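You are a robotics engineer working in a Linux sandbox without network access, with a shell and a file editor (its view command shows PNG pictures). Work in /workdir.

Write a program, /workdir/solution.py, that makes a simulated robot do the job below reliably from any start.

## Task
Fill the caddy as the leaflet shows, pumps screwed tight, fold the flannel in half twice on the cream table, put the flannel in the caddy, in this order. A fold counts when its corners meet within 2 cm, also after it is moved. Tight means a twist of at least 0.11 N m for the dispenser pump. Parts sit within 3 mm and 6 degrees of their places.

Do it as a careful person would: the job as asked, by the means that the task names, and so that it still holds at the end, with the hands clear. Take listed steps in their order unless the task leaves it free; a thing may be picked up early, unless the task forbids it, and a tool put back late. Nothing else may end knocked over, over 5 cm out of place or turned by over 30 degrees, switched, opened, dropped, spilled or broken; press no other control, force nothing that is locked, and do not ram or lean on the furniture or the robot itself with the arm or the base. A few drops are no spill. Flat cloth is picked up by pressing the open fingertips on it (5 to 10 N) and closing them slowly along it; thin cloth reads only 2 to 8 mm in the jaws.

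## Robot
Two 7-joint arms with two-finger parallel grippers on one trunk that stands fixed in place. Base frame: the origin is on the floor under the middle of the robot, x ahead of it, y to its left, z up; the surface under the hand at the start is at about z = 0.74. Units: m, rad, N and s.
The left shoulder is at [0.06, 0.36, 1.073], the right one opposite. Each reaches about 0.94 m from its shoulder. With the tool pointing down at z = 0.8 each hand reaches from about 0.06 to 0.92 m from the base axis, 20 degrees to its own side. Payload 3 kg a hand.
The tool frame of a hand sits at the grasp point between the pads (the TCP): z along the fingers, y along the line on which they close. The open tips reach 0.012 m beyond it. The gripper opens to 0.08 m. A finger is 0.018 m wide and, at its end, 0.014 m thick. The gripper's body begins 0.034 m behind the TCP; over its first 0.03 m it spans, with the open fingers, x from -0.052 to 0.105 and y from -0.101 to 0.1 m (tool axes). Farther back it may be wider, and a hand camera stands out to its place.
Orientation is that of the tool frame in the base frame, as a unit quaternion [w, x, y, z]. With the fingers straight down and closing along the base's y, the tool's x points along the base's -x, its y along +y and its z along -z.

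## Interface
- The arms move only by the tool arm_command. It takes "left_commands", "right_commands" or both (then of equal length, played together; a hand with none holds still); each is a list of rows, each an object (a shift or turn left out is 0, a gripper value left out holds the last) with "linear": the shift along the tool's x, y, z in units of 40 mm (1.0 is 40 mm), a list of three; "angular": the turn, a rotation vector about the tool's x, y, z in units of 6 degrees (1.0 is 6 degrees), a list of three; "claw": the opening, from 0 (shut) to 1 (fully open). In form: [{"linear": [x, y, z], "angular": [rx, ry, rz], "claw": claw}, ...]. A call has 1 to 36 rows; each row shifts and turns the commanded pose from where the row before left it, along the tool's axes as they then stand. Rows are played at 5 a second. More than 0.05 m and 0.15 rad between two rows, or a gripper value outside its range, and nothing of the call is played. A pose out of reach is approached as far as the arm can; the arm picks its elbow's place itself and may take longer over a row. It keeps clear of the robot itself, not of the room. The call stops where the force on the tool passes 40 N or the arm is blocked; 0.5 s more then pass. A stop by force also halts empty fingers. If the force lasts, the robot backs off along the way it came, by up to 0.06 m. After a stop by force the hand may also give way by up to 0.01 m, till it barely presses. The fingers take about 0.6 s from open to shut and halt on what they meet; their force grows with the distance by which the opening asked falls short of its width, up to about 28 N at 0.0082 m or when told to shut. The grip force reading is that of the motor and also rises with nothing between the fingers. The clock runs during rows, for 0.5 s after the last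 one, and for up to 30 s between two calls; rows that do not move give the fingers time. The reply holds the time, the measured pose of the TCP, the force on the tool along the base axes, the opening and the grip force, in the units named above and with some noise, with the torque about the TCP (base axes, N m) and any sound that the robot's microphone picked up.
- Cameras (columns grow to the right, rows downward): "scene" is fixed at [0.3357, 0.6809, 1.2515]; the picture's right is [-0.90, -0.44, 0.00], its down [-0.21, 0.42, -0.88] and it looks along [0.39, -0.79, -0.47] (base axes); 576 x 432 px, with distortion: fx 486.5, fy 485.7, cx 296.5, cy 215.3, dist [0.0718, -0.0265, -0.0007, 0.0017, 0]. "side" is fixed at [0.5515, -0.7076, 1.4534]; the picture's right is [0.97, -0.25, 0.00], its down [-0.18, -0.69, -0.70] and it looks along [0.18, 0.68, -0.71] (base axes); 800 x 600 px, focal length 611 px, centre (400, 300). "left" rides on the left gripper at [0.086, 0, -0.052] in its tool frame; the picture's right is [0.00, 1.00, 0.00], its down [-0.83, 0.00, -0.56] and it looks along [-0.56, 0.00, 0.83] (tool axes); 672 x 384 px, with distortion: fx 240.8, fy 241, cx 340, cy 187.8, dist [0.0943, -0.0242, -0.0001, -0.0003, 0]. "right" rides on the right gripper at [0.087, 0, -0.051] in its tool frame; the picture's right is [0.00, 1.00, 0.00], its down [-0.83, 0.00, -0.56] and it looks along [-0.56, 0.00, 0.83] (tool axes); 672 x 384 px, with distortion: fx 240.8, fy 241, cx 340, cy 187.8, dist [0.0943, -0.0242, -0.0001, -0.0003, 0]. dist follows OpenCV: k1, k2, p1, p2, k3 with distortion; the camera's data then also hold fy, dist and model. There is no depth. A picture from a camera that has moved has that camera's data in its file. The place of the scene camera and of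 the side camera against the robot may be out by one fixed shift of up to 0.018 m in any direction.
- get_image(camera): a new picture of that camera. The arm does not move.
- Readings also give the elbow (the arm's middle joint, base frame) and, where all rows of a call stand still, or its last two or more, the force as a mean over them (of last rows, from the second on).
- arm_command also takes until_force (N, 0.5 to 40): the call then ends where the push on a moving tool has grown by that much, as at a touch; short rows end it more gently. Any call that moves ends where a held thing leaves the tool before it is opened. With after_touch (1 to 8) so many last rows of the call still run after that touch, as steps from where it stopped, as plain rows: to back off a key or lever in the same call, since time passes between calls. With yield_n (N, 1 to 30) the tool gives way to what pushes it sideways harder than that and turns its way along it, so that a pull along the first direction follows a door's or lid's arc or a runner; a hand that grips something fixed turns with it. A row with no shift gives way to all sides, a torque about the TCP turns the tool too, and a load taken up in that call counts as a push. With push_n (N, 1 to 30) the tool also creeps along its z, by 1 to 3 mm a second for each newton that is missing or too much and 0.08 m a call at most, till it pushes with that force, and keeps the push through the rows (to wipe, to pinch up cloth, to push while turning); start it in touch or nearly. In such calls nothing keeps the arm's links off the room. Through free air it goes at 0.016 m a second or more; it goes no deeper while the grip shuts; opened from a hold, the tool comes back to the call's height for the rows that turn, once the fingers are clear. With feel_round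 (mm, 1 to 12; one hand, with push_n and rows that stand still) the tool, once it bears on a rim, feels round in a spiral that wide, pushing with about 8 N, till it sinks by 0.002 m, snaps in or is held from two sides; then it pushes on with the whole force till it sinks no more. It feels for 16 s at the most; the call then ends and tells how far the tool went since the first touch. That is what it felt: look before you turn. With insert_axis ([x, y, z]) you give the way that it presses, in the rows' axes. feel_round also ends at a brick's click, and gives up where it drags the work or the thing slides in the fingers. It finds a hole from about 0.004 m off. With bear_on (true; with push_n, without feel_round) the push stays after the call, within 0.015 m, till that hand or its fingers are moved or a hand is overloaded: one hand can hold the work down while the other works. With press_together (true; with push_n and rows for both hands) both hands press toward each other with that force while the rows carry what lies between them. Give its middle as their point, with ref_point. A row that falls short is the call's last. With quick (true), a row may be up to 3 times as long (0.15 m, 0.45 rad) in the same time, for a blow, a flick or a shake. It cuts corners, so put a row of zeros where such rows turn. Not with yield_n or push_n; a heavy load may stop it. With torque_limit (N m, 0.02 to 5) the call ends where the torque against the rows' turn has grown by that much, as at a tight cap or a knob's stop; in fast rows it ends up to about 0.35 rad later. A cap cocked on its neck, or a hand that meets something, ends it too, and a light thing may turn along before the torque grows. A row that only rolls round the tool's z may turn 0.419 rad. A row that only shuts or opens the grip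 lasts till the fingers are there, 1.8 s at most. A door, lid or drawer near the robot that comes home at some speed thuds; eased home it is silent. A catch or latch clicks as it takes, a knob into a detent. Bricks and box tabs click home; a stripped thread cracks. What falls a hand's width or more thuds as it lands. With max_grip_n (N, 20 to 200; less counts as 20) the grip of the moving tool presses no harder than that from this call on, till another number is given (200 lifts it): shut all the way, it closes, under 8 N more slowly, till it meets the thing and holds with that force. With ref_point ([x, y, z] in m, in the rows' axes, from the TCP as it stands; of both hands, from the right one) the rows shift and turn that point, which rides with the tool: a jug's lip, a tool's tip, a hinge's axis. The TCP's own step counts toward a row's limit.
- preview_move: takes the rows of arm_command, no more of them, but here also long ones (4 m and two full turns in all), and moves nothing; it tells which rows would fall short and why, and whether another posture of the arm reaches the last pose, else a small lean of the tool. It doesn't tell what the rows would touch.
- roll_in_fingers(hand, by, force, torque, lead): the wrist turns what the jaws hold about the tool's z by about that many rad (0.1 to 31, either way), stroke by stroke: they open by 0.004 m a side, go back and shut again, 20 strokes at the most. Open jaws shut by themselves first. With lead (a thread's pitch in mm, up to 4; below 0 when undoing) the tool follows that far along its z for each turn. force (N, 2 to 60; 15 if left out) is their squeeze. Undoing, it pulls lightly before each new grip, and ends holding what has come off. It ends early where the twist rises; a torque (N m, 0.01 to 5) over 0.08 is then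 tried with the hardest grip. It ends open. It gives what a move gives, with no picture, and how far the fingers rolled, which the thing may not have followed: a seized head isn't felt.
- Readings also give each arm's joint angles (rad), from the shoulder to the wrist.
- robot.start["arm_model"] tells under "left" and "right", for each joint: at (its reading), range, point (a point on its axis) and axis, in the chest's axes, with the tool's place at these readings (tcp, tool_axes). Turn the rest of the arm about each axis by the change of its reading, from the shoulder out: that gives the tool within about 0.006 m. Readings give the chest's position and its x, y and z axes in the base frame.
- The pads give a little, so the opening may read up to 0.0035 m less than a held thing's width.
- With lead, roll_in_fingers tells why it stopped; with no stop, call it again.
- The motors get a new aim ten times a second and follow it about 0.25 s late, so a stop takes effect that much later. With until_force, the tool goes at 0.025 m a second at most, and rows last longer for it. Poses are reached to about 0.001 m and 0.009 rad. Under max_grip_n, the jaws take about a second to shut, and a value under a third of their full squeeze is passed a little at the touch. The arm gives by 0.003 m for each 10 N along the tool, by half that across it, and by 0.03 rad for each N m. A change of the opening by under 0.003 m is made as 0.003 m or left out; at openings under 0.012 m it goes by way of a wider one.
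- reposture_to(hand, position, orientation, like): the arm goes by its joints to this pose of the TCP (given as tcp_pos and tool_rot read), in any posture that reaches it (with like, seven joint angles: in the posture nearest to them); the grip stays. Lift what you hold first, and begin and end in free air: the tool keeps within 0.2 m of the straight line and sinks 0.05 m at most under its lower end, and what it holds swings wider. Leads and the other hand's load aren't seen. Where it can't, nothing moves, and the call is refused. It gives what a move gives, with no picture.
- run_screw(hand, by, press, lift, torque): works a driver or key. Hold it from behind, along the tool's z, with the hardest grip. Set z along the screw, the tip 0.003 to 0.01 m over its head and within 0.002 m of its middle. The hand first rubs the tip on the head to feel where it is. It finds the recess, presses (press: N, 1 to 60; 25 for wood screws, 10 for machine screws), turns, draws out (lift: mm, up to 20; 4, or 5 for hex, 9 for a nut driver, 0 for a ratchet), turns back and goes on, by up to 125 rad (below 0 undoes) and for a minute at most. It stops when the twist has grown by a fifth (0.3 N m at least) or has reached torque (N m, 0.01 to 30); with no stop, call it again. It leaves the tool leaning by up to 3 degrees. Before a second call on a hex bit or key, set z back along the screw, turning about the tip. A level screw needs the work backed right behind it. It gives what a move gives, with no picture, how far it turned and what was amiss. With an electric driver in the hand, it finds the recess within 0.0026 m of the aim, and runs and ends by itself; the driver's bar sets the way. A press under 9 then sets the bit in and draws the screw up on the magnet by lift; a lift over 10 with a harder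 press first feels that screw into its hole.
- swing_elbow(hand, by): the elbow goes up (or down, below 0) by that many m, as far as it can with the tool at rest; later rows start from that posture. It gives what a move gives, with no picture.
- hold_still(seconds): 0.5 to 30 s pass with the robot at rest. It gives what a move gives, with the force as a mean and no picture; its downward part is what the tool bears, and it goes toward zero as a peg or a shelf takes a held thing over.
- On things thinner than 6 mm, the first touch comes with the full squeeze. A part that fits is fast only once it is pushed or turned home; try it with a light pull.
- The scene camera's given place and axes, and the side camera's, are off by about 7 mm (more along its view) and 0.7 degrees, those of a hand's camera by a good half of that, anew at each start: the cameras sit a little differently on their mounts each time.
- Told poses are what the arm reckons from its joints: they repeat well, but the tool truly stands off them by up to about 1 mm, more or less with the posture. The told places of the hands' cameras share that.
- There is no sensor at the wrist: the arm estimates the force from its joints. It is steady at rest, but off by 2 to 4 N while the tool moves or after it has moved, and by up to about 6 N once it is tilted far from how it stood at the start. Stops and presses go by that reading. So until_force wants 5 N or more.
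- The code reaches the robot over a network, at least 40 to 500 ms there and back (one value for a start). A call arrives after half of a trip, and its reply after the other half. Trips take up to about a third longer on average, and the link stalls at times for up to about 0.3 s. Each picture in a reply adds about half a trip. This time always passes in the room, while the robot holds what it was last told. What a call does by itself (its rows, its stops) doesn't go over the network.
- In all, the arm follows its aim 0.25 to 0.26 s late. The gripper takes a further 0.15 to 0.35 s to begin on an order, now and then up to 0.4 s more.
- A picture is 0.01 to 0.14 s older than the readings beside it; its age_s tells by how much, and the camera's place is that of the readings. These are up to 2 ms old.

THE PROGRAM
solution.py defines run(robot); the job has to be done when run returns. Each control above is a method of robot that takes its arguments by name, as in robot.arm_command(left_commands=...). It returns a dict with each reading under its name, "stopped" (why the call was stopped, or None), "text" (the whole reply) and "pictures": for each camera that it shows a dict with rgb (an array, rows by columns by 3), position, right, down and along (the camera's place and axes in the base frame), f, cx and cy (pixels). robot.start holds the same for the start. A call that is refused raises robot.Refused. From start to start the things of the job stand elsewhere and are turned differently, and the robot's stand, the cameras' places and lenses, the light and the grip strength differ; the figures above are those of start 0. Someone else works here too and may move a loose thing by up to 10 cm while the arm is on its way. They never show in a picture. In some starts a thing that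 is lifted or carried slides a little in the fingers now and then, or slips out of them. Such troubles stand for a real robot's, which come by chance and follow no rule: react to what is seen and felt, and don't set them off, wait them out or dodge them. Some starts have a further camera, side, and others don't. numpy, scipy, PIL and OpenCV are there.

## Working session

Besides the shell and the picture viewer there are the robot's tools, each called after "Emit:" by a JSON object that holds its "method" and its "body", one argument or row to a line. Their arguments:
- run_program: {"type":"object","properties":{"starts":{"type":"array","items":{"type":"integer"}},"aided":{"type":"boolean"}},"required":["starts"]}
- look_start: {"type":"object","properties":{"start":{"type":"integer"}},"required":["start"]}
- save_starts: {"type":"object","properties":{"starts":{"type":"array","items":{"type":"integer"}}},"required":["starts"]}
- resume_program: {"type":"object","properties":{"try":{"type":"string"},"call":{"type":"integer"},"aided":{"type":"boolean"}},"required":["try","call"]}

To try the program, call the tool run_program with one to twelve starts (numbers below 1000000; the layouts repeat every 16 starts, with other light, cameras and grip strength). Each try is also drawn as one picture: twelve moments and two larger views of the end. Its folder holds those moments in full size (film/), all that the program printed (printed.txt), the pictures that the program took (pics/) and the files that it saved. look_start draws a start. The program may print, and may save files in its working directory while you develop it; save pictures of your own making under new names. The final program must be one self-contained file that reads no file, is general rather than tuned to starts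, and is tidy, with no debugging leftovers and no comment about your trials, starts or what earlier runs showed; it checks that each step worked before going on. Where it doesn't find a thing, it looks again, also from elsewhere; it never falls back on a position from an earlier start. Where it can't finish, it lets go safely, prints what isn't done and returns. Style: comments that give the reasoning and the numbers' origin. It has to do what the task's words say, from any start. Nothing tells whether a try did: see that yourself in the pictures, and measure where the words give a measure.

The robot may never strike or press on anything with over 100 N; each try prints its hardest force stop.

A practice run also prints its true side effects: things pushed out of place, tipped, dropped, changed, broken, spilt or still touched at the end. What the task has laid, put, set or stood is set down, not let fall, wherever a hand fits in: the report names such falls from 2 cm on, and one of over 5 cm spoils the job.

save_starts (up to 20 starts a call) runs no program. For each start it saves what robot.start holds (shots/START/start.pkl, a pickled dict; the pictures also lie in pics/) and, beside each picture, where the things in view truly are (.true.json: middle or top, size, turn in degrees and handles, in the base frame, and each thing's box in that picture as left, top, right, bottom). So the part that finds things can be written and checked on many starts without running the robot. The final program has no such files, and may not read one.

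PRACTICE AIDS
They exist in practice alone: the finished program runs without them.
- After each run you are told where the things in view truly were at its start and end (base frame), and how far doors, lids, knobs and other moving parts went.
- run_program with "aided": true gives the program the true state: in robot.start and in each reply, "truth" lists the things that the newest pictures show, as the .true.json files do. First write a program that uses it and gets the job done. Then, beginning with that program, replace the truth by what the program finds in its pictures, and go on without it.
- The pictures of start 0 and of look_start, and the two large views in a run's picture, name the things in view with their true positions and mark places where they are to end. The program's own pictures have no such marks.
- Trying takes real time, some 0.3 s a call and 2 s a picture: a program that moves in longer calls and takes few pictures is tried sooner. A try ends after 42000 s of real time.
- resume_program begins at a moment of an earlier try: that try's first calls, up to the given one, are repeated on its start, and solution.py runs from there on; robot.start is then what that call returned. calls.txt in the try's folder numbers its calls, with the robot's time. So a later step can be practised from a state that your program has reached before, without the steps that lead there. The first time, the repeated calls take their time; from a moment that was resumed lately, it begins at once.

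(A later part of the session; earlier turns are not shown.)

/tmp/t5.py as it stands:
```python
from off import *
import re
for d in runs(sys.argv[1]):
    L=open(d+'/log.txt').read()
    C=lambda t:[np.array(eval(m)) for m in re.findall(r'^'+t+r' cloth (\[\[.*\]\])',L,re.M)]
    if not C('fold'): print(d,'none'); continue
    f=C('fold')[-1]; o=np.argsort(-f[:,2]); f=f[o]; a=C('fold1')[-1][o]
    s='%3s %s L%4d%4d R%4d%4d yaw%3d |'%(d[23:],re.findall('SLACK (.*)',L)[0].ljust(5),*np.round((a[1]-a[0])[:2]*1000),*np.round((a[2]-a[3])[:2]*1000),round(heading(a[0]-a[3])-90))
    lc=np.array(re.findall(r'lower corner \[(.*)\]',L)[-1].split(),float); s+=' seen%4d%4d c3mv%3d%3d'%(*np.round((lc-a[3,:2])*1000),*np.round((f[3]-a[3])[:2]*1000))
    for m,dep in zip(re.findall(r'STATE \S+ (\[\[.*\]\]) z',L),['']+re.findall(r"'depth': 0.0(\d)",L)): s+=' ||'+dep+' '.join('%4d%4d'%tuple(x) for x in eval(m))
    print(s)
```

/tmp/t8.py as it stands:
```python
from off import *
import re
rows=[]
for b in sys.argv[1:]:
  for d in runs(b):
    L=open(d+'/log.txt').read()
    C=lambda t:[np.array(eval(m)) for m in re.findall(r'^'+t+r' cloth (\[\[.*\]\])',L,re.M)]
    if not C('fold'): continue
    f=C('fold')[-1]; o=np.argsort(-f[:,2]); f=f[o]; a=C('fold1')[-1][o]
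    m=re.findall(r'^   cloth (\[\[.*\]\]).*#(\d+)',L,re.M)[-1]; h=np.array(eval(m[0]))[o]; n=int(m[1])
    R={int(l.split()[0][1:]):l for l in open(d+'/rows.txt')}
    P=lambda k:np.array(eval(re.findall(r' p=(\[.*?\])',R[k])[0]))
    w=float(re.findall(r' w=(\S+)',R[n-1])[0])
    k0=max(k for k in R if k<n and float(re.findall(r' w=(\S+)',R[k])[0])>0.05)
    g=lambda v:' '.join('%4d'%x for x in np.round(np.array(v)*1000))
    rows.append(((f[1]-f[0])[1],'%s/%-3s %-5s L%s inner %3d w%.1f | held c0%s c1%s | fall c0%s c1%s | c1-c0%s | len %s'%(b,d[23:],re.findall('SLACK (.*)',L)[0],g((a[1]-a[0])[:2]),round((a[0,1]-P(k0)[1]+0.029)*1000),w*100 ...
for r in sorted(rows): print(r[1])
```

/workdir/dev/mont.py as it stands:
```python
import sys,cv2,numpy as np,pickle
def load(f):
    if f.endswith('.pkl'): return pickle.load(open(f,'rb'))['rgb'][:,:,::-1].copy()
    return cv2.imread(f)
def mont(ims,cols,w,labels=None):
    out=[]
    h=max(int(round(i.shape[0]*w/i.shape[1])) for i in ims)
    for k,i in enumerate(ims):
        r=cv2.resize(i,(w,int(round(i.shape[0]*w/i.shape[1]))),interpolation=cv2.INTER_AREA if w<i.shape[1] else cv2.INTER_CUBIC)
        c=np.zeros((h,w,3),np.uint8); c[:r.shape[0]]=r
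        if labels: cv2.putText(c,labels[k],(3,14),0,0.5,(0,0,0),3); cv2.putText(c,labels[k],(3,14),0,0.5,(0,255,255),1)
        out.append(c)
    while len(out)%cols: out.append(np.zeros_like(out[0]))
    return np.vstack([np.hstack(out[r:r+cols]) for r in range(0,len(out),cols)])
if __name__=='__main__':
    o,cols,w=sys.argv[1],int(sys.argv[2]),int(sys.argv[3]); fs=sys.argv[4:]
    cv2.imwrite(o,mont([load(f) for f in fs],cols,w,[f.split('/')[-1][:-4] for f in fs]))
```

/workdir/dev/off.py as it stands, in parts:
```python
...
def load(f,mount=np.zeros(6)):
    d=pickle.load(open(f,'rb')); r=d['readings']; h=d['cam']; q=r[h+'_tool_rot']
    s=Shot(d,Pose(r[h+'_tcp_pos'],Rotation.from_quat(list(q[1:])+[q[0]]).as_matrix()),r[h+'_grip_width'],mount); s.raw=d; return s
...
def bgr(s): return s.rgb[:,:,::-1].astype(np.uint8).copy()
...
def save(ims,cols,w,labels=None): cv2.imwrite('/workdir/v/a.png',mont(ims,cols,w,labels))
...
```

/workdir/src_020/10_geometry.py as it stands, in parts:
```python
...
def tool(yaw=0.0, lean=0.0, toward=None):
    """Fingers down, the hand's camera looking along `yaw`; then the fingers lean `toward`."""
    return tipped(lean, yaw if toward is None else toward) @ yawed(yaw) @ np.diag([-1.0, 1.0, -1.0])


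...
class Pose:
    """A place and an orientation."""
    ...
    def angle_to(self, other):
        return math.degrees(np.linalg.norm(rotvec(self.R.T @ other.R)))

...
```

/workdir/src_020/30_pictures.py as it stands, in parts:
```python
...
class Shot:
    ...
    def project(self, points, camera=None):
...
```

Emit:
{"method": "run_program", "body": {
  "starts": [0,4,5,16,20,21,32,36,37,48,52,53],
  "aided": true
}}

```text
start 0: the program ran to its end; ended at 207 s after 114 calls; force stops 0; side effects: none; picture: runs/028_start0/film.png
truly, at the start (base frame, m): caddy middle [0.823, -0.261, 0.755], turned -95.0 degrees; hand wash bottle middle [0.597, -0.214, 0.789], turned -89.0 degrees; hand lotion bottle middle [0.65, -0.313, 0.789], turned -86.0 degrees; soap bar middle [0.634, -0.119, 0.771], turned -3.0 degrees; dispenser pump middle [0.641, -0.386, 0.805], turned -90.0 degrees; dispenser pump middle [0.641, -0.446, 0.805], turned -90.0 degrees; flannel middle [0.765, 0.273, 0.761], its own corners [[0.864, 0.297, 0.744], [0.808, 0.173, 0.743], [0.818, 0.22, 0.769], [0.692, 0.39, 0.743]], 31% lying open; cream table top [0.915, -0.02, 0.74], turned -90.0 degrees; caddy top [0.82, -0.292, 0.746], turned -95.0 degrees; pump holder middle [0.648, -0.416, 0.777], turned -90.0 degrees
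truly, at the end (base frame, m): caddy middle [0.823, -0.261, 0.755], turned -95.0 degrees; hand wash bottle middle [0.597, -0.214, 0.789], turned -89.0 degrees; hand lotion bottle middle [0.65, -0.313, 0.789], turned -86.0 degrees; soap bar middle [0.634, -0.119, 0.771], turned -3.0 degrees; dispenser pump middle [0.641, -0.386, 0.805], turned -90.0 degrees; dispenser pump middle [0.641, -0.446, 0.805], turned -90.0 degrees; flannel middle [0.682, 0.08, 0.753], its own corners [[0.611, 0.032, 0.76], [0.614, 0.021, 0.754], [0.615, 0.022, 0.748], [0.607, 0.026, 0.743]], 26% lying open; cream table top [0.915, -0.02, 0.74], turned -90.0 degrees; caddy top [0.82, -0.292, 0.746], turned -95.0 degrees; pump holder middle [0.648, -0.416, 0.777], turned -90.0 degrees
[18, 17, 11] 1387 207.0

start 4: the program ran to its end; ended at 203 s after 115 calls; force stops 0; side effects: none; picture: runs/028_start4/film.png
truly, at the start (base frame, m): caddy middle [0.851, -0.329, 0.755], turned -92.0 degrees; hand wash bottle middle [0.633, -0.181, 0.789], turned -79.0 degrees; hand lotion bottle middle [0.636, -0.295, 0.789], turned -102.0 degrees; soap bar middle [0.705, -0.157, 0.771], turned 8.0 degrees; dispenser pump middle [0.639, -0.427, 0.805], turned -108.0 degrees; dispenser pump middle [0.62, -0.484, 0.805], turned -108.0 degrees; flannel middle [0.765, 0.273, 0.761], its own corners [[0.864, 0.296, 0.744], [0.808, 0.173, 0.743], [0.818, 0.22, 0.769], [0.692, 0.39, 0.743]], 31% lying open; cream table top [0.915, -0.02, 0.74], turned -90.0 degrees; caddy top [0.85, -0.36, 0.746], turned -92.0 degrees; pump holder middle [0.636, -0.457, 0.777], turned -108.0 degrees
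truly, at the end (base frame, m): caddy middle [0.851, -0.329, 0.755], turned -92.0 degrees; hand wash bottle middle [0.633, -0.181, 0.789], turned -79.0 degrees; hand lotion bottle middle [0.636, -0.295, 0.789], turned -102.0 degrees; soap bar middle [0.705, -0.157, 0.771], turned 8.0 degrees; dispenser pump middle [0.639, -0.427, 0.805], turned -108.0 degrees; dispenser pump middle [0.62, -0.484, 0.805], turned -108.0 degrees; flannel middle [0.683, 0.08, 0.752], its own corners [[0.608, 0.03, 0.756], [0.619, 0.01, 0.754], [0.622, 0.017, 0.748], [0.62, 0.019, 0.743]], 27% lying open; cream table top [0.915, -0.02, 0.74], turned -90.0 degrees; caddy top [0.85, -0.36, 0.746], turned -92.0 degrees; pump holder middle [0.636, -0.457, 0.777], turned -108.0 degrees
[16, 17, 23] 1336 203.1

start 5: the program ran to its end; ended at 232 s after 115 calls; force stops 0; side effects: none; picture: runs/028_start5/film.png
truly, at the start (base frame, m): caddy middle [0.816, -0.211, 0.755], turned -87.0 degrees; hand wash bottle middle [0.613, -0.192, 0.789], turned -92.0 degrees; hand lotion bottle middle [0.647, -0.305, 0.789], turned -75.0 degrees; soap bar middle [0.597, -0.13, 0.771], turned 3.0 degrees; dispenser pump middle [0.677, -0.401, 0.805], turned -122.0 degrees; dispenser pump middle [0.645, -0.451, 0.805], turned -122.0 degrees; flannel middle [0.765, 0.273, 0.761], its own corners [[0.864, 0.296, 0.744], [0.808, 0.173, 0.743], [0.818, 0.22, 0.769], [0.692, 0.39, 0.743]], 31% lying open; cream table top [0.915, -0.02, 0.74], turned -90.0 degrees; caddy top [0.818, -0.242, 0.746], turned -87.0 degrees; pump holder middle [0.667, -0.43, 0.777], turned -122.0 degrees
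truly, at the end (base frame, m): caddy middle [0.816, -0.211, 0.755], turned -87.0 degrees; hand wash bottle middle [0.613, -0.192, 0.789], turned -92.0 degrees; hand lotion bottle middle [0.647, -0.305, 0.789], turned -75.0 degrees; soap bar middle [0.597, -0.13, 0.771], turned 3.0 degrees; dispenser pump middle [0.677, -0.401, 0.805], turned -122.0 degrees; dispenser pump middle [0.645, -0.451, 0.805], turned -122.0 degrees; flannel middle [0.68, 0.079, 0.753], its own corners [[0.613, 0.02, 0.76], [0.612, 0.013, 0.748], [0.624, 0.014, 0.745], [0.616, 0.022, 0.743]], 27% lying open; cream table top [0.915, -0.02, 0.74], turned -90.0 degrees; caddy top [0.818, -0.242, 0.746], turned -87.0 degrees; pump holder middle [0.667, -0.43, 0.777], turned -122.0 degrees
[15, 13, 13] 1589 231.9

start 16: the program ran to its end; ended at 247 s after 114 calls; force stops 0; side effects: none; picture: runs/028_start16/film.png
truly, at the start (base frame, m): caddy middle [0.823, -0.261, 0.755], turned -95.0 degrees; hand wash bottle middle [0.597, -0.214, 0.789], turned -89.0 degrees; hand lotion bottle middle [0.65, -0.313, 0.789], turned -86.0 degrees; soap bar middle [0.634, -0.119, 0.771], turned -3.0 degrees; dispenser pump middle [0.64, -0.386, 0.805], turned -90.0 degrees; dispenser pump middle [0.641, -0.446, 0.805], turned -90.0 degrees; flannel middle [0.765, 0.273, 0.761], its own corners [[0.864, 0.296, 0.744], [0.808, 0.173, 0.743], [0.818, 0.22, 0.769], [0.692, 0.39, 0.743]], 31% lying open; cream table top [0.915, -0.02, 0.74], turned -90.0 degrees; caddy top [0.82, -0.292, 0.746], turned -95.0 degrees; pump holder middle [0.648, -0.416, 0.777], turned -90.0 degrees
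truly, at the end (base frame, m): caddy middle [0.823, -0.261, 0.755], turned -95.0 degrees; hand wash bottle middle [0.597, -0.214, 0.789], turned -89.0 degrees; hand lotion bottle middle [0.65, -0.313, 0.789], turned -86.0 degrees; soap bar middle [0.634, -0.119, 0.771], turned -3.0 degrees; dispenser pump middle [0.64, -0.386, 0.805], turned -90.0 degrees; dispenser pump middle [0.641, -0.446, 0.805], turned -90.0 degrees; flannel middle [0.671, 0.081, 0.754], its own corners [[0.603, 0.032, 0.766], [0.597, 0.02, 0.759], [0.61, 0.014, 0.755], [0.604, 0.031, 0.744]], 27% lying open; cream table top [0.915, -0.02, 0.74], turned -90.0 degrees; caddy top [0.82, -0.292, 0.746], turned -95.0 degrees; pump holder middle [0.648, -0.416, 0.777], turned -90.0 degrees
[24, 27, 19] 1594 246.9

start 20: the program ran to its end; ended at 228 s after 115 calls; force stops 0; side effects: none; picture: runs/028_start20/film.png
truly, at the start (base frame, m): caddy middle [0.851, -0.329, 0.755], turned -92.0 degrees; hand wash bottle middle [0.633, -0.181, 0.789], turned -79.0 degrees; hand lotion bottle middle [0.636, -0.295, 0.789], turned -102.0 degrees; soap bar middle [0.705, -0.157, 0.771], turned 8.0 degrees; dispenser pump middle [0.639, -0.427, 0.805], turned -108.0 degrees; dispenser pump middle [0.62, -0.484, 0.805], turned -108.0 degrees; flannel middle [0.765, 0.273, 0.761], its own corners [[0.864, 0.296, 0.744], [0.808, 0.173, 0.743], [0.818, 0.22, 0.769], [0.692, 0.39, 0.743]], 31% lying open; cream table top [0.915, -0.02, 0.74], turned -90.0 degrees; caddy top [0.85, -0.36, 0.746], turned -92.0 degrees; pump holder middle [0.636, -0.457, 0.777], turned -108.0 degrees
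truly, at the end (base frame, m): caddy middle [0.851, -0.329, 0.755], turned -92.0 degrees; hand wash bottle middle [0.633, -0.181, 0.789], turned -79.0 degrees; hand lotion bottle middle [0.636, -0.295, 0.789], turned -102.0 degrees; soap bar middle [0.705, -0.157, 0.771], turned 8.0 degrees; dispenser pump middle [0.639, -0.427, 0.805], turned -108.0 degrees; dispenser pump middle [0.62, -0.484, 0.805], turned -108.0 degrees; flannel middle [0.679, 0.081, 0.752], its own corners [[0.638, 0.011, 0.772], [0.624, 0.003, 0.753], [0.622, 0.011, 0.748], [0.619, 0.014, 0.743]], 26% lying open; cream table top [0.915, -0.02, 0.74], turned -90.0 degrees; caddy top [0.85, -0.36, 0.746], turned -92.0 degrees; pump holder middle [0.636, -0.457, 0.777], turned -108.0 degrees
[21, 15, 19] 1481 228.0

start 21: the program ran to its end; ended at 213 s after 114 calls; force stops 0; side effects: none; picture: runs/028_start21/film.png
truly, at the start (base frame, m): caddy middle [0.816, -0.211, 0.755], turned -87.0 degrees; hand wash bottle middle [0.613, -0.192, 0.789], turned -92.0 degrees; hand lotion bottle middle [0.647, -0.305, 0.789], turned -75.0 degrees; soap bar middle [0.597, -0.13, 0.771], turned 3.0 degrees; dispenser pump middle [0.677, -0.401, 0.805], turned -122.0 degrees; dispenser pump middle [0.645, -0.451, 0.805], turned -122.0 degrees; flannel middle [0.765, 0.273, 0.761], its own corners [[0.864, 0.296, 0.744], [0.808, 0.173, 0.743], [0.818, 0.22, 0.769], [0.692, 0.39, 0.743]], 31% lying open; cream table top [0.915, -0.02, 0.74], turned -90.0 degrees; caddy top [0.818, -0.242, 0.746], turned -87.0 degrees; pump holder middle [0.667, -0.43, 0.777], turned -122.0 degrees
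truly, at the end (base frame, m): caddy middle [0.816, -0.211, 0.755], turned -87.0 degrees; hand wash bottle middle [0.613, -0.192, 0.789], turned -92.0 degrees; hand lotion bottle middle [0.647, -0.305, 0.789], turned -75.0 degrees; soap bar middle [0.597, -0.13, 0.771], turned 3.0 degrees; dispenser pump middle [0.677, -0.401, 0.805], turned -122.0 degrees; dispenser pump middle [0.645, -0.451, 0.805], turned -122.0 degrees; flannel middle [0.679, 0.079, 0.753], its own corners [[0.604, 0.022, 0.762], [0.607, 0.015, 0.745], [0.609, 0.032, 0.746], [0.604, 0.04, 0.743]], 27% lying open; cream table top [0.915, -0.02, 0.74], turned -90.0 degrees; caddy top [0.818, -0.242, 0.746], turned -87.0 degrees; pump holder middle [0.667, -0.43, 0.777], turned -122.0 degrees
[27, 30, 25] 1420 213.0

start 32: the program ran to its end; ended at 244 s after 115 calls; force stops 0; side effects: none; picture: runs/028_start32/film.png
truly, at the start (base frame, m): caddy middle [0.823, -0.261, 0.755], turned -95.0 degrees; hand wash bottle middle [0.597, -0.214, 0.789], turned -89.0 degrees; hand lotion bottle middle [0.65, -0.313, 0.789], turned -86.0 degrees; soap bar middle [0.634, -0.119, 0.771], turned -3.0 degrees; dispenser pump middle [0.64, -0.386, 0.805], turned -90.0 degrees; dispenser pump middle [0.641, -0.446, 0.805], turned -90.0 degrees; flannel middle [0.765, 0.273, 0.761], its own corners [[0.864, 0.296, 0.744], [0.808, 0.173, 0.743], [0.818, 0.22, 0.769], [0.692, 0.39, 0.743]], 31% lying open; cream table top [0.915, -0.02, 0.74], turned -90.0 degrees; caddy top [0.82, -0.292, 0.746], turned -95.0 degrees; pump holder middle [0.648, -0.416, 0.777], turned -90.0 degrees
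truly, at the end (base frame, m): caddy middle [0.823, -0.261, 0.755], turned -95.0 degrees; hand wash bottle middle [0.597, -0.214, 0.789], turned -89.0 degrees; hand lotion bottle middle [0.65, -0.313, 0.789], turned -86.0 degrees; soap bar middle [0.634, -0.119, 0.771], turned -3.0 degrees; dispenser pump middle [0.64, -0.386, 0.805], turned -90.0 degrees; dispenser pump middle [0.641, -0.446, 0.805], turned -90.0 degrees; flannel middle [0.681, 0.08, 0.752], its own corners [[0.607, 0.031, 0.756], [0.617, 0.012, 0.752], [0.621, 0.011, 0.747], [0.616, 0.019, 0.743]], 28% lying open; cream table top [0.915, -0.02, 0.74], turned -90.0 degrees; caddy top [0.82, -0.292, 0.746], turned -95.0 degrees; pump holder middle [0.648, -0.416, 0.777], turned -90.0 degrees
[17, 19, 24] 1656 243.8

start 36: the program ran to its end; ended at 223 s after 115 calls; force stops 0; side effects: none; picture: runs/028_start36/film.png
truly, at the start (base frame, m): caddy middle [0.851, -0.329, 0.755], turned -92.0 degrees; hand wash bottle middle [0.633, -0.181, 0.789], turned -79.0 degrees; hand lotion bottle middle [0.636, -0.295, 0.789], turned -102.0 degrees; soap bar middle [0.705, -0.157, 0.771], turned 8.0 degrees; dispenser pump middle [0.639, -0.427, 0.805], turned -108.0 degrees; dispenser pump middle [0.62, -0.484, 0.805], turned -108.0 degrees; flannel middle [0.765, 0.273, 0.761], its own corners [[0.864, 0.296, 0.744], [0.808, 0.173, 0.743], [0.818, 0.22, 0.769], [0.692, 0.39, 0.743]], 31% lying open; cream table top [0.915, -0.02, 0.74], turned -90.0 degrees; caddy top [0.85, -0.36, 0.746], turned -92.0 degrees; pump holder middle [0.636, -0.457, 0.777], turned -108.0 degrees
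truly, at the end (base frame, m): caddy middle [0.851, -0.329, 0.755], turned -92.0 degrees; hand wash bottle middle [0.633, -0.181, 0.789], turned -79.0 degrees; hand lotion bottle middle [0.636, -0.295, 0.789], turned -102.0 degrees; soap bar middle [0.705, -0.157, 0.771], turned 8.0 degrees; dispenser pump middle [0.639, -0.427, 0.805], turned -108.0 degrees; dispenser pump middle [0.62, -0.484, 0.805], turned -108.0 degrees; flannel middle [0.681, 0.081, 0.753], its own corners [[0.605, 0.032, 0.754], [0.619, 0.007, 0.751], [0.618, 0.024, 0.749], [0.615, 0.025, 0.743]], 28% lying open; cream table top [0.915, -0.02, 0.74], turned -90.0 degrees; caddy top [0.85, -0.36, 0.746], turned -92.0 degrees; pump holder middle [0.636, -0.457, 0.777], turned -108.0 degrees
[27, 28, 29] 1509 223.3

start 37: the program ran to its end; ended at 238 s after 127 calls; force stops 0; side effects: none; picture: runs/028_start37/film.png
truly, at the start (base frame, m): caddy middle [0.816, -0.211, 0.755], turned -87.0 degrees; hand wash bottle middle [0.613, -0.192, 0.789], turned -92.0 degrees; hand lotion bottle middle [0.647, -0.305, 0.789], turned -75.0 degrees; soap bar middle [0.597, -0.13, 0.771], turned 3.0 degrees; dispenser pump middle [0.677, -0.401, 0.805], turned -122.0 degrees; dispenser pump middle [0.645, -0.451, 0.805], turned -122.0 degrees; flannel middle [0.765, 0.273, 0.761], its own corners [[0.864, 0.296, 0.744], [0.808, 0.173, 0.743], [0.818, 0.22, 0.769], [0.692, 0.39, 0.743]], 31% lying open; cream table top [0.915, -0.02, 0.74], turned -90.0 degrees; caddy top [0.818, -0.242, 0.746], turned -87.0 degrees; pump holder middle [0.667, -0.43, 0.777], turned -122.0 degrees
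truly, at the end (base frame, m): caddy middle [0.816, -0.211, 0.755], turned -87.0 degrees; hand wash bottle middle [0.613, -0.192, 0.789], turned -92.0 degrees; hand lotion bottle middle [0.647, -0.305, 0.789], turned -75.0 degrees; soap bar middle [0.597, -0.13, 0.771], turned 3.0 degrees; dispenser pump middle [0.677, -0.401, 0.805], turned -122.0 degrees; dispenser pump middle [0.645, -0.451, 0.805], turned -122.0 degrees; flannel middle [0.681, 0.08, 0.753], its own corners [[0.624, 0.003, 0.756], [0.605, 0.027, 0.753], [0.615, 0.026, 0.743], [0.618, 0.016, 0.748]], 28% lying open; cream table top [0.915, -0.02, 0.74], turned -90.0 degrees; caddy top [0.818, -0.242, 0.746], turned -87.0 degrees; pump holder middle [0.667, -0.43, 0.777], turned -122.0 degrees
[26, 35, 31] 1639 238.0

start 48: the program ran to its end; ended at 229 s after 115 calls; force stops 0; side effects: none; picture: runs/028_start48/film.png
truly, at the start (base frame, m): caddy middle [0.823, -0.261, 0.755], turned -95.0 degrees; hand wash bottle middle [0.597, -0.214, 0.789], turned -89.0 degrees; hand lotion bottle middle [0.65, -0.313, 0.789], turned -86.0 degrees; soap bar middle [0.634, -0.119, 0.771], turned -3.0 degrees; dispenser pump middle [0.64, -0.386, 0.805], turned -90.0 degrees; dispenser pump middle [0.641, -0.446, 0.805], turned -90.0 degrees; flannel middle [0.765, 0.273, 0.761], its own corners [[0.864, 0.296, 0.744], [0.808, 0.173, 0.743], [0.818, 0.22, 0.769], [0.692, 0.39, 0.743]], 31% lying open; cream table top [0.915, -0.02, 0.74], turned -90.0 degrees; caddy top [0.82, -0.292, 0.746], turned -95.0 degrees; pump holder middle [0.648, -0.416, 0.777], turned -90.0 degrees
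truly, at the end (base frame, m): caddy middle [0.823, -0.261, 0.755], turned -95.0 degrees; hand wash bottle middle [0.597, -0.214, 0.789], turned -89.0 degrees; hand lotion bottle middle [0.65, -0.313, 0.789], turned -86.0 degrees; soap bar middle [0.634, -0.119, 0.771], turned -3.0 degrees; dispenser pump middle [0.64, -0.386, 0.805], turned -90.0 degrees; dispenser pump middle [0.641, -0.446, 0.805], turned -90.0 degrees; flannel middle [0.675, 0.08, 0.752], its own corners [[0.623, 0.016, 0.763], [0.619, 0.004, 0.755], [0.612, 0.012, 0.748], [0.606, 0.019, 0.743]], 28% lying open; cream table top [0.915, -0.02, 0.74], turned -90.0 degrees; caddy top [0.82, -0.292, 0.746], turned -95.0 degrees; pump holder middle [0.648, -0.416, 0.777], turned -90.0 degrees
[17, 19, 20] 1492 229.1

start 52: the program ran to its end; ended at 194 s after 115 calls; force stops 0; side effects: none; picture: runs/028_start52/film.png
truly, at the start (base frame, m): caddy middle [0.851, -0.329, 0.755], turned -92.0 degrees; hand wash bottle middle [0.633, -0.181, 0.789], turned -79.0 degrees; hand lotion bottle middle [0.636, -0.295, 0.789], turned -102.0 degrees; soap bar middle [0.705, -0.157, 0.771], turned 8.0 degrees; dispenser pump middle [0.639, -0.427, 0.805], turned -108.0 degrees; dispenser pump middle [0.62, -0.484, 0.805], turned -108.0 degrees; flannel middle [0.765, 0.273, 0.761], its own corners [[0.864, 0.296, 0.744], [0.808, 0.173, 0.743], [0.818, 0.22, 0.769], [0.692, 0.39, 0.743]], 31% lying open; cream table top [0.915, -0.02, 0.74], turned -90.0 degrees; caddy top [0.85, -0.36, 0.746], turned -92.0 degrees; pump holder middle [0.636, -0.457, 0.777], turned -108.0 degrees
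truly, at the end (base frame, m): caddy middle [0.851, -0.329, 0.755], turned -92.0 degrees; hand wash bottle middle [0.633, -0.181, 0.789], turned -79.0 degrees; hand lotion bottle middle [0.636, -0.295, 0.789], turned -102.0 degrees; soap bar middle [0.705, -0.157, 0.771], turned 8.0 degrees; dispenser pump middle [0.639, -0.427, 0.805], turned -108.0 degrees; dispenser pump middle [0.62, -0.484, 0.805], turned -108.0 degrees; flannel middle [0.679, 0.078, 0.752], its own corners [[0.608, 0.028, 0.755], [0.621, 0.006, 0.752], [0.622, 0.005, 0.745], [0.614, 0.015, 0.743]], 27% lying open; cream table top [0.915, -0.02, 0.74], turned -90.0 degrees; caddy top [0.85, -0.36, 0.746], turned -92.0 degrees; pump holder middle [0.636, -0.457, 0.777], turned -108.0 degrees
[20, 25, 27] 1354 193.7

start 53: the program ran to its end; ended at 256 s after 114 calls; force stops 0; side effects: none; picture: runs/028_start53/film.png
truly, at the start (base frame, m): caddy middle [0.816, -0.211, 0.755], turned -87.0 degrees; hand wash bottle middle [0.613, -0.192, 0.789], turned -92.0 degrees; hand lotion bottle middle [0.647, -0.305, 0.789], turned -75.0 degrees; soap bar middle [0.597, -0.13, 0.771], turned 3.0 degrees; dispenser pump middle [0.677, -0.401, 0.805], turned -122.0 degrees; dispenser pump middle [0.645, -0.451, 0.805], turned -122.0 degrees; flannel middle [0.765, 0.273, 0.761], its own corners [[0.864, 0.296, 0.744], [0.808, 0.173, 0.743], [0.818, 0.22, 0.769], [0.692, 0.39, 0.743]], 31% lying open; cream table top [0.915, -0.02, 0.74], turned -90.0 degrees; caddy top [0.818, -0.242, 0.746], turned -87.0 degrees; pump holder middle [0.667, -0.43, 0.777], turned -122.0 degrees
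truly, at the end (base frame, m): caddy middle [0.816, -0.211, 0.755], turned -87.0 degrees; hand wash bottle middle [0.613, -0.192, 0.789], turned -92.0 degrees; hand lotion bottle middle [0.647, -0.305, 0.789], turned -75.0 degrees; soap bar middle [0.597, -0.13, 0.771], turned 3.0 degrees; dispenser pump middle [0.677, -0.401, 0.805], turned -122.0 degrees; dispenser pump middle [0.645, -0.451, 0.805], turned -122.0 degrees; flannel middle [0.683, 0.081, 0.754], its own corners [[0.608, 0.025, 0.755], [0.618, 0.008, 0.748], [0.622, 0.018, 0.746], [0.618, 0.026, 0.743]], 28% lying open; cream table top [0.915, -0.02, 0.74], turned -90.0 degrees; caddy top [0.818, -0.242, 0.746], turned -87.0 degrees; pump holder middle [0.667, -0.43, 0.777], turned -122.0 degrees
[17, 18, 20] 1773 256.2
```

```bash
cd /workdir; ./py /tmp/t5.py 028 | sort -k2,2; ./py /tmp/t8.py 028
```

```text
  0 V0    L   1 -14 R   3  -5 yaw -1 | seen  -1  -1 c3mv -1 -3 ||   2   1   10 -15    2  -6 ||5  -1   6    8  -8    4  -4 ||5   3   7    8  -4    9  -3
 16 V0    L  -3 -20 R   7  -7 yaw -1 | seen  -4   9 c3mv -6  8 ||  -1  13    3 -11    5  -9 ||5   2 -11    0 -17   16 -22 ||5  -1   1   -5 -12    8 -16
 32 V0    L   0 -15 R   4  -5 yaw -1 | seen  -4   6 c3mv -2  2 ||  -2   3    7 -12    2  -6 ||5  -5   3    4 -12    8 -10 ||5 -10  12    1  -7    5  -8
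 48 V0    L  -1 -17 R   1  -4 yaw -1 | seen  -2   2 c3mv -1  3 ||   5   0   11 -13    0  -6 ||5  14  -1   15 -12    5  -3 ||5  17  -3   13 -15    6  -7
  4 V1    L  -1 -15 R   3  -5 yaw  0 | seen  -1   7 c3mv -1  5 ||   1   0    5 -15    2  -6 ||5 -11   3   -1 -11    4  -4 ||5 -13  10    0  -9    2  -2
 20 V1    L   5 -17 R   0  -1 yaw -2 | seen   0   5 c3mv -1  6 ||  15   8   11 -13    0  -3 ||5  13   3    4  -9    2   0 ||5  18  -6    3 -12    2  -3
 36 V1    L   1 -14 R   2  -3 yaw -1 | seen  -1   7 c3mv -1  8 ||   6  -9   11 -25    1  -4 ||5 -13   1    5 -20   -1   4 ||5 -11   6    6 -18    3  -1
 52 V1    L  -1 -19 R   6  -5 yaw -2 | seen  -1   3 c3mv -1  7 ||  -3  12    7  -6    3  -6 ||5 -10  13    5  -7    4  -7 ||5  -6  13    7  -9    8 -10
  5 V2    L  -3 -19 R   6  -6 yaw -1 | seen   0   4 c3mv  0  7 ||   1  -4    1 -15    5  -7 ||5  -2  -3   -3 -10    8  -6 ||5  -3  -2   -3  -9    9  -7
 21 V2    L   0 -18 R   1  -4 yaw -1 | seen  -1   4 c3mv -3  3 ||   4 -15    8 -26    1  -5 ||5   4 -20    9 -28    6  -7 ||5   3 -18    7 -24    6  -7
 37 V2    L   4 -12 R   2  -1 yaw -2 | seen  -2   8 c3mv -1  7 ||   0  -5   13 -23    0  -3 ||5  -2  -8   19 -29    4 -10 ||5 -10   0   12 -22    4 -10
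 53 V2    L  -3 -16 R   7  -5 yaw -1 | seen  -1   6 c3mv  0  8 ||   0  -7    2 -17    5  -7 ||5  -9  -6    0 -18    7 -10 ||5 -10  -2    2 -18    5  -8
028/16  V0    L  -3  -20 inner  49 w5.2 | held c0 -29    1   -7 c1 -35    0   19 | fall c0 -42  -29 c1 -38  -53 | c1-c0 -24 | len  278
028/20  V1    L   5  -17 inner  45 w6.8 | held c0 -37   24    5 c1 -41  -10   20 | fall c0 -49  -23 c1 -53  -44 | c1-c0 -21 | len  277
028/52  V1    L  -1  -19 inner  46 w4.8 | held c0 -50   -8    8 c1 -54  -17    4 | fall c0 -64  -19 c1 -55  -37 | c1-c0 -18 | len  278
028/37  V2    L   4  -12 inner  54 w7.5 | held c0 -28   36  -19 c1 -49  -16   37 | fall c0 -63  -60 c1 -50  -78 | c1-c0 -18 | len  277
028/36  V1    L   1  -14 inner  46 w6.8 | held c0 -50   23  -10 c1 -52  -14   20 | fall c0 -57  -42 c1 -52  -58 | c1-c0 -16 | len  277
028/0   V0    L   1  -14 inner  50 w7.3 | held c0 -35   13   -9 c1 -33    1   22 | fall c0 -38  -42 c1 -29  -57 | c1-c0 -15 | len  275
028/32  V0    L   0  -15 inner  47 w6.8 | held c0 -31   17  -10 c1 -31  -12   17 | fall c0 -40  -41 c1 -31  -56 | c1-c0 -15 | len  276
028/4   V1    L  -1  -15 inner  47 w7.7 | held c0 -57   20   -4 c1 -59  -15   14 | fall c0 -62  -36 c1 -58  -51 | c1-c0 -15 | len  276
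028/48  V0    L  -1  -17 inner  50 w7.2 | held c0 -31   12  -10 c1 -35   -1   20 | fall c0 -35  -40 c1 -29  -53 | c1-c0 -13 | len  278
028/21  V2    L   0  -18 inner  55 w7.4 | held c0 -31   37    1 c1 -59   12   28 | fall c0 -61  -70 c1 -57  -81 | c1-c0 -11 | len  278
028/5   V2    L  -3  -19 inner  56 w7.5 | held c0 -52   10    1 c1 -64  -19   23 | fall c0 -61  -56 c1 -62  -67 | c1-c0 -11 | len  277
028/53  V2    L  -3  -16 inner  54 w7.5 | held c0 -46   17    4 c1 -66   -3   22 | fall c0 -63  -59 c1 -61  -69 | c1-c0 -10 | len  275
```

```bash
cd /workdir; grep -n "over\|DONE\|  !" runs/020_start118/log.txt | tail -42 | cut -c1-150 | grep -v "cloth \[\["; grep "shot\|  !" runs/028_start37/log.txt | tr '\n' ' ' | cut -c1-900; cat > /tmp/a.py <<'EOF'
from off import *
import re
def top(s,x0=0.55,x1=0.95,y0=-0.12,y1=0.48,z=0.745,k=600):
    X,Y=np.meshgrid(np.arange(x1,x0,-1/k),np.arange(y1,y0,-1/k),indexing='ij')
    uv=s.project(np.c_[X.ravel(),Y.ravel(),np.full(X.size,z)]).reshape(X.shape+(2,)).astype(np.float32)
    return cv2.remap(bgr(s),uv[...,0],uv[...,1],cv2.INTER_CUBIC)
ims=[];lab=[]
for d in sys.argv[1:]:
    for f in sorted(glob.glob('/workdir/runs/%s/shot_0*.pkl'%d)):
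        s=load(f)
        if s.raw['cam']=='left' and abs(s.hand.p[2]-1.02)<0.003 and s.hand.angle_to(Pose(s.hand.p,tool()))<2 and s.raw['readings']['time']>20: ims.append(top(s)); lab.append(d[-7:]+f[-8:-4])
save(ims[:18],6,330,lab[:18])
EOF
./py /tmp/a.py 028_start37 025_start37 020_start118
```

```text
55:DONE put_in soap #44 t=77
68:DONE put_in hand wash #57 t=96
75:DONE recover #69 t=132
90:DONE put_in hand lotion #82 t=153
110:DONE fit_pump hand lotion #97 t=268
130:DONE fit_pump hand wash #112 t=387
137:DONE recover #124 t=427
139:DONE make_room #124 t=427
142:over0 #126 t=430 gaps [48, 90, 136, 196, 212, 246] ('sides', array([0.184 , 0.1995]), 'area 0.0238', 'folds', None, array([0.7684, 0.2793]))
144:DONE drag_out #133 t=446
147:over0 #135 t=450 gaps [71, 141, 174, 219, 244, 289] ('sides', array([0.1905, 0.2855]), 'area 0.0351', 'folds', None, array([0.7046, 0.1671]))
150:  ! spread the flannel is not where it was #138 t=453
151:DONE put_down #138 t=453
154:over0 #140 t=460 gaps [71, 141, 174, 219, 244, 289] ('sides', array([0.1897, 0.2857]), 'area 0.0352', 'folds', None, array([0.7044, 0.1667]))
157:  ! spread the flannel is not where it was #143 t=464
158:DONE put_down #143 t=464
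161:over0 #145 t=468 gaps [71, 141, 174, 219, 244, 289] ('sides', array([0.1899, 0.2855]), 'area 0.0352', 'folds', None, array([0.7046, 0.1668]))
163:DONE drag_out #152 t=486
166:over0 #154 t=491 gaps [107, 125, 202, 253, 262, 345] ('sides', array([0.2366, 0.2714]), 'area 0.0477', 'folds', None, array([0.7163, 0.0947]))
168:  ! drag_out the flannel is not between the fingers #160 t=508
169:DONE put_down #160 t=508
172:over0 #162 t=512 gaps [112, 141, 197, 215, 256, 290] ('sides', array([0.2169, 0.2745]), 'area 0.0457', 'folds', None, array([0.7203, 0.0345]))
175:  ! spread the flannel is not where it was #165 t=517
176:DONE put_down #165 t=517
179:over0 #167 t=522 gaps [112, 141, 197, 215, 256, 290] ('sides', array([0.2171, 0.274 ]), 'area 0.0457', 'folds', None, array([0.7213, 0.0362]))
182:  ! spread the flannel is not where it was #170 t=527
183:DONE put_down #170 t=527
186:over0 #172 t=532 gaps [112, 141, 197, 215, 256, 290] ('sides', array([0.2173, 0.2751]), 'area 0.0459', 'folds', None, array([0.7214, 0.0358]))
188:  ! drag_out the flannel is not between the fingers #178 t=549
189:DONE put_down #178 t=549
192:over0 #180 t=553 gaps [113, 147, 205, 210, 252, 307] ('sides', array([0.2244, 0.2713]), 'area 0.0475', 'folds', None, array([0.7104, 0.0304]))
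195:  ! spread the flannel is not where it was #183 t=558
196:DONE put_down #183 t=558
#2 shot 001 left #5 shot 002 right #7 shot 003 right #9 shot 004 right #11 shot 005 right #14 shot 006 left #16 shot 007 left #18 shot 008 left #21 shot 009 left #23 shot 010 left #30 shot 011 left #32 shot 012 left #33 shot 013 right #43 shot 014 left #45 shot 015 left #46 shot 016 right #56 shot 017 left #58 shot 018 left #59 shot 019 right #67 shot 020 left #68 shot 021 right #70 shot 022 left #71 shot 023 right #75 shot 024 left #77 shot 025 left #84 shot 026 left #89 shot 027 left #92 shot fold left #95 shot t0c right #101 shot t0p right #105 shot t0l right #109 shot t0_x left #112 shot t1c right #118 shot t1p right #122 shot t1l right #126 shot t1_x left 
```

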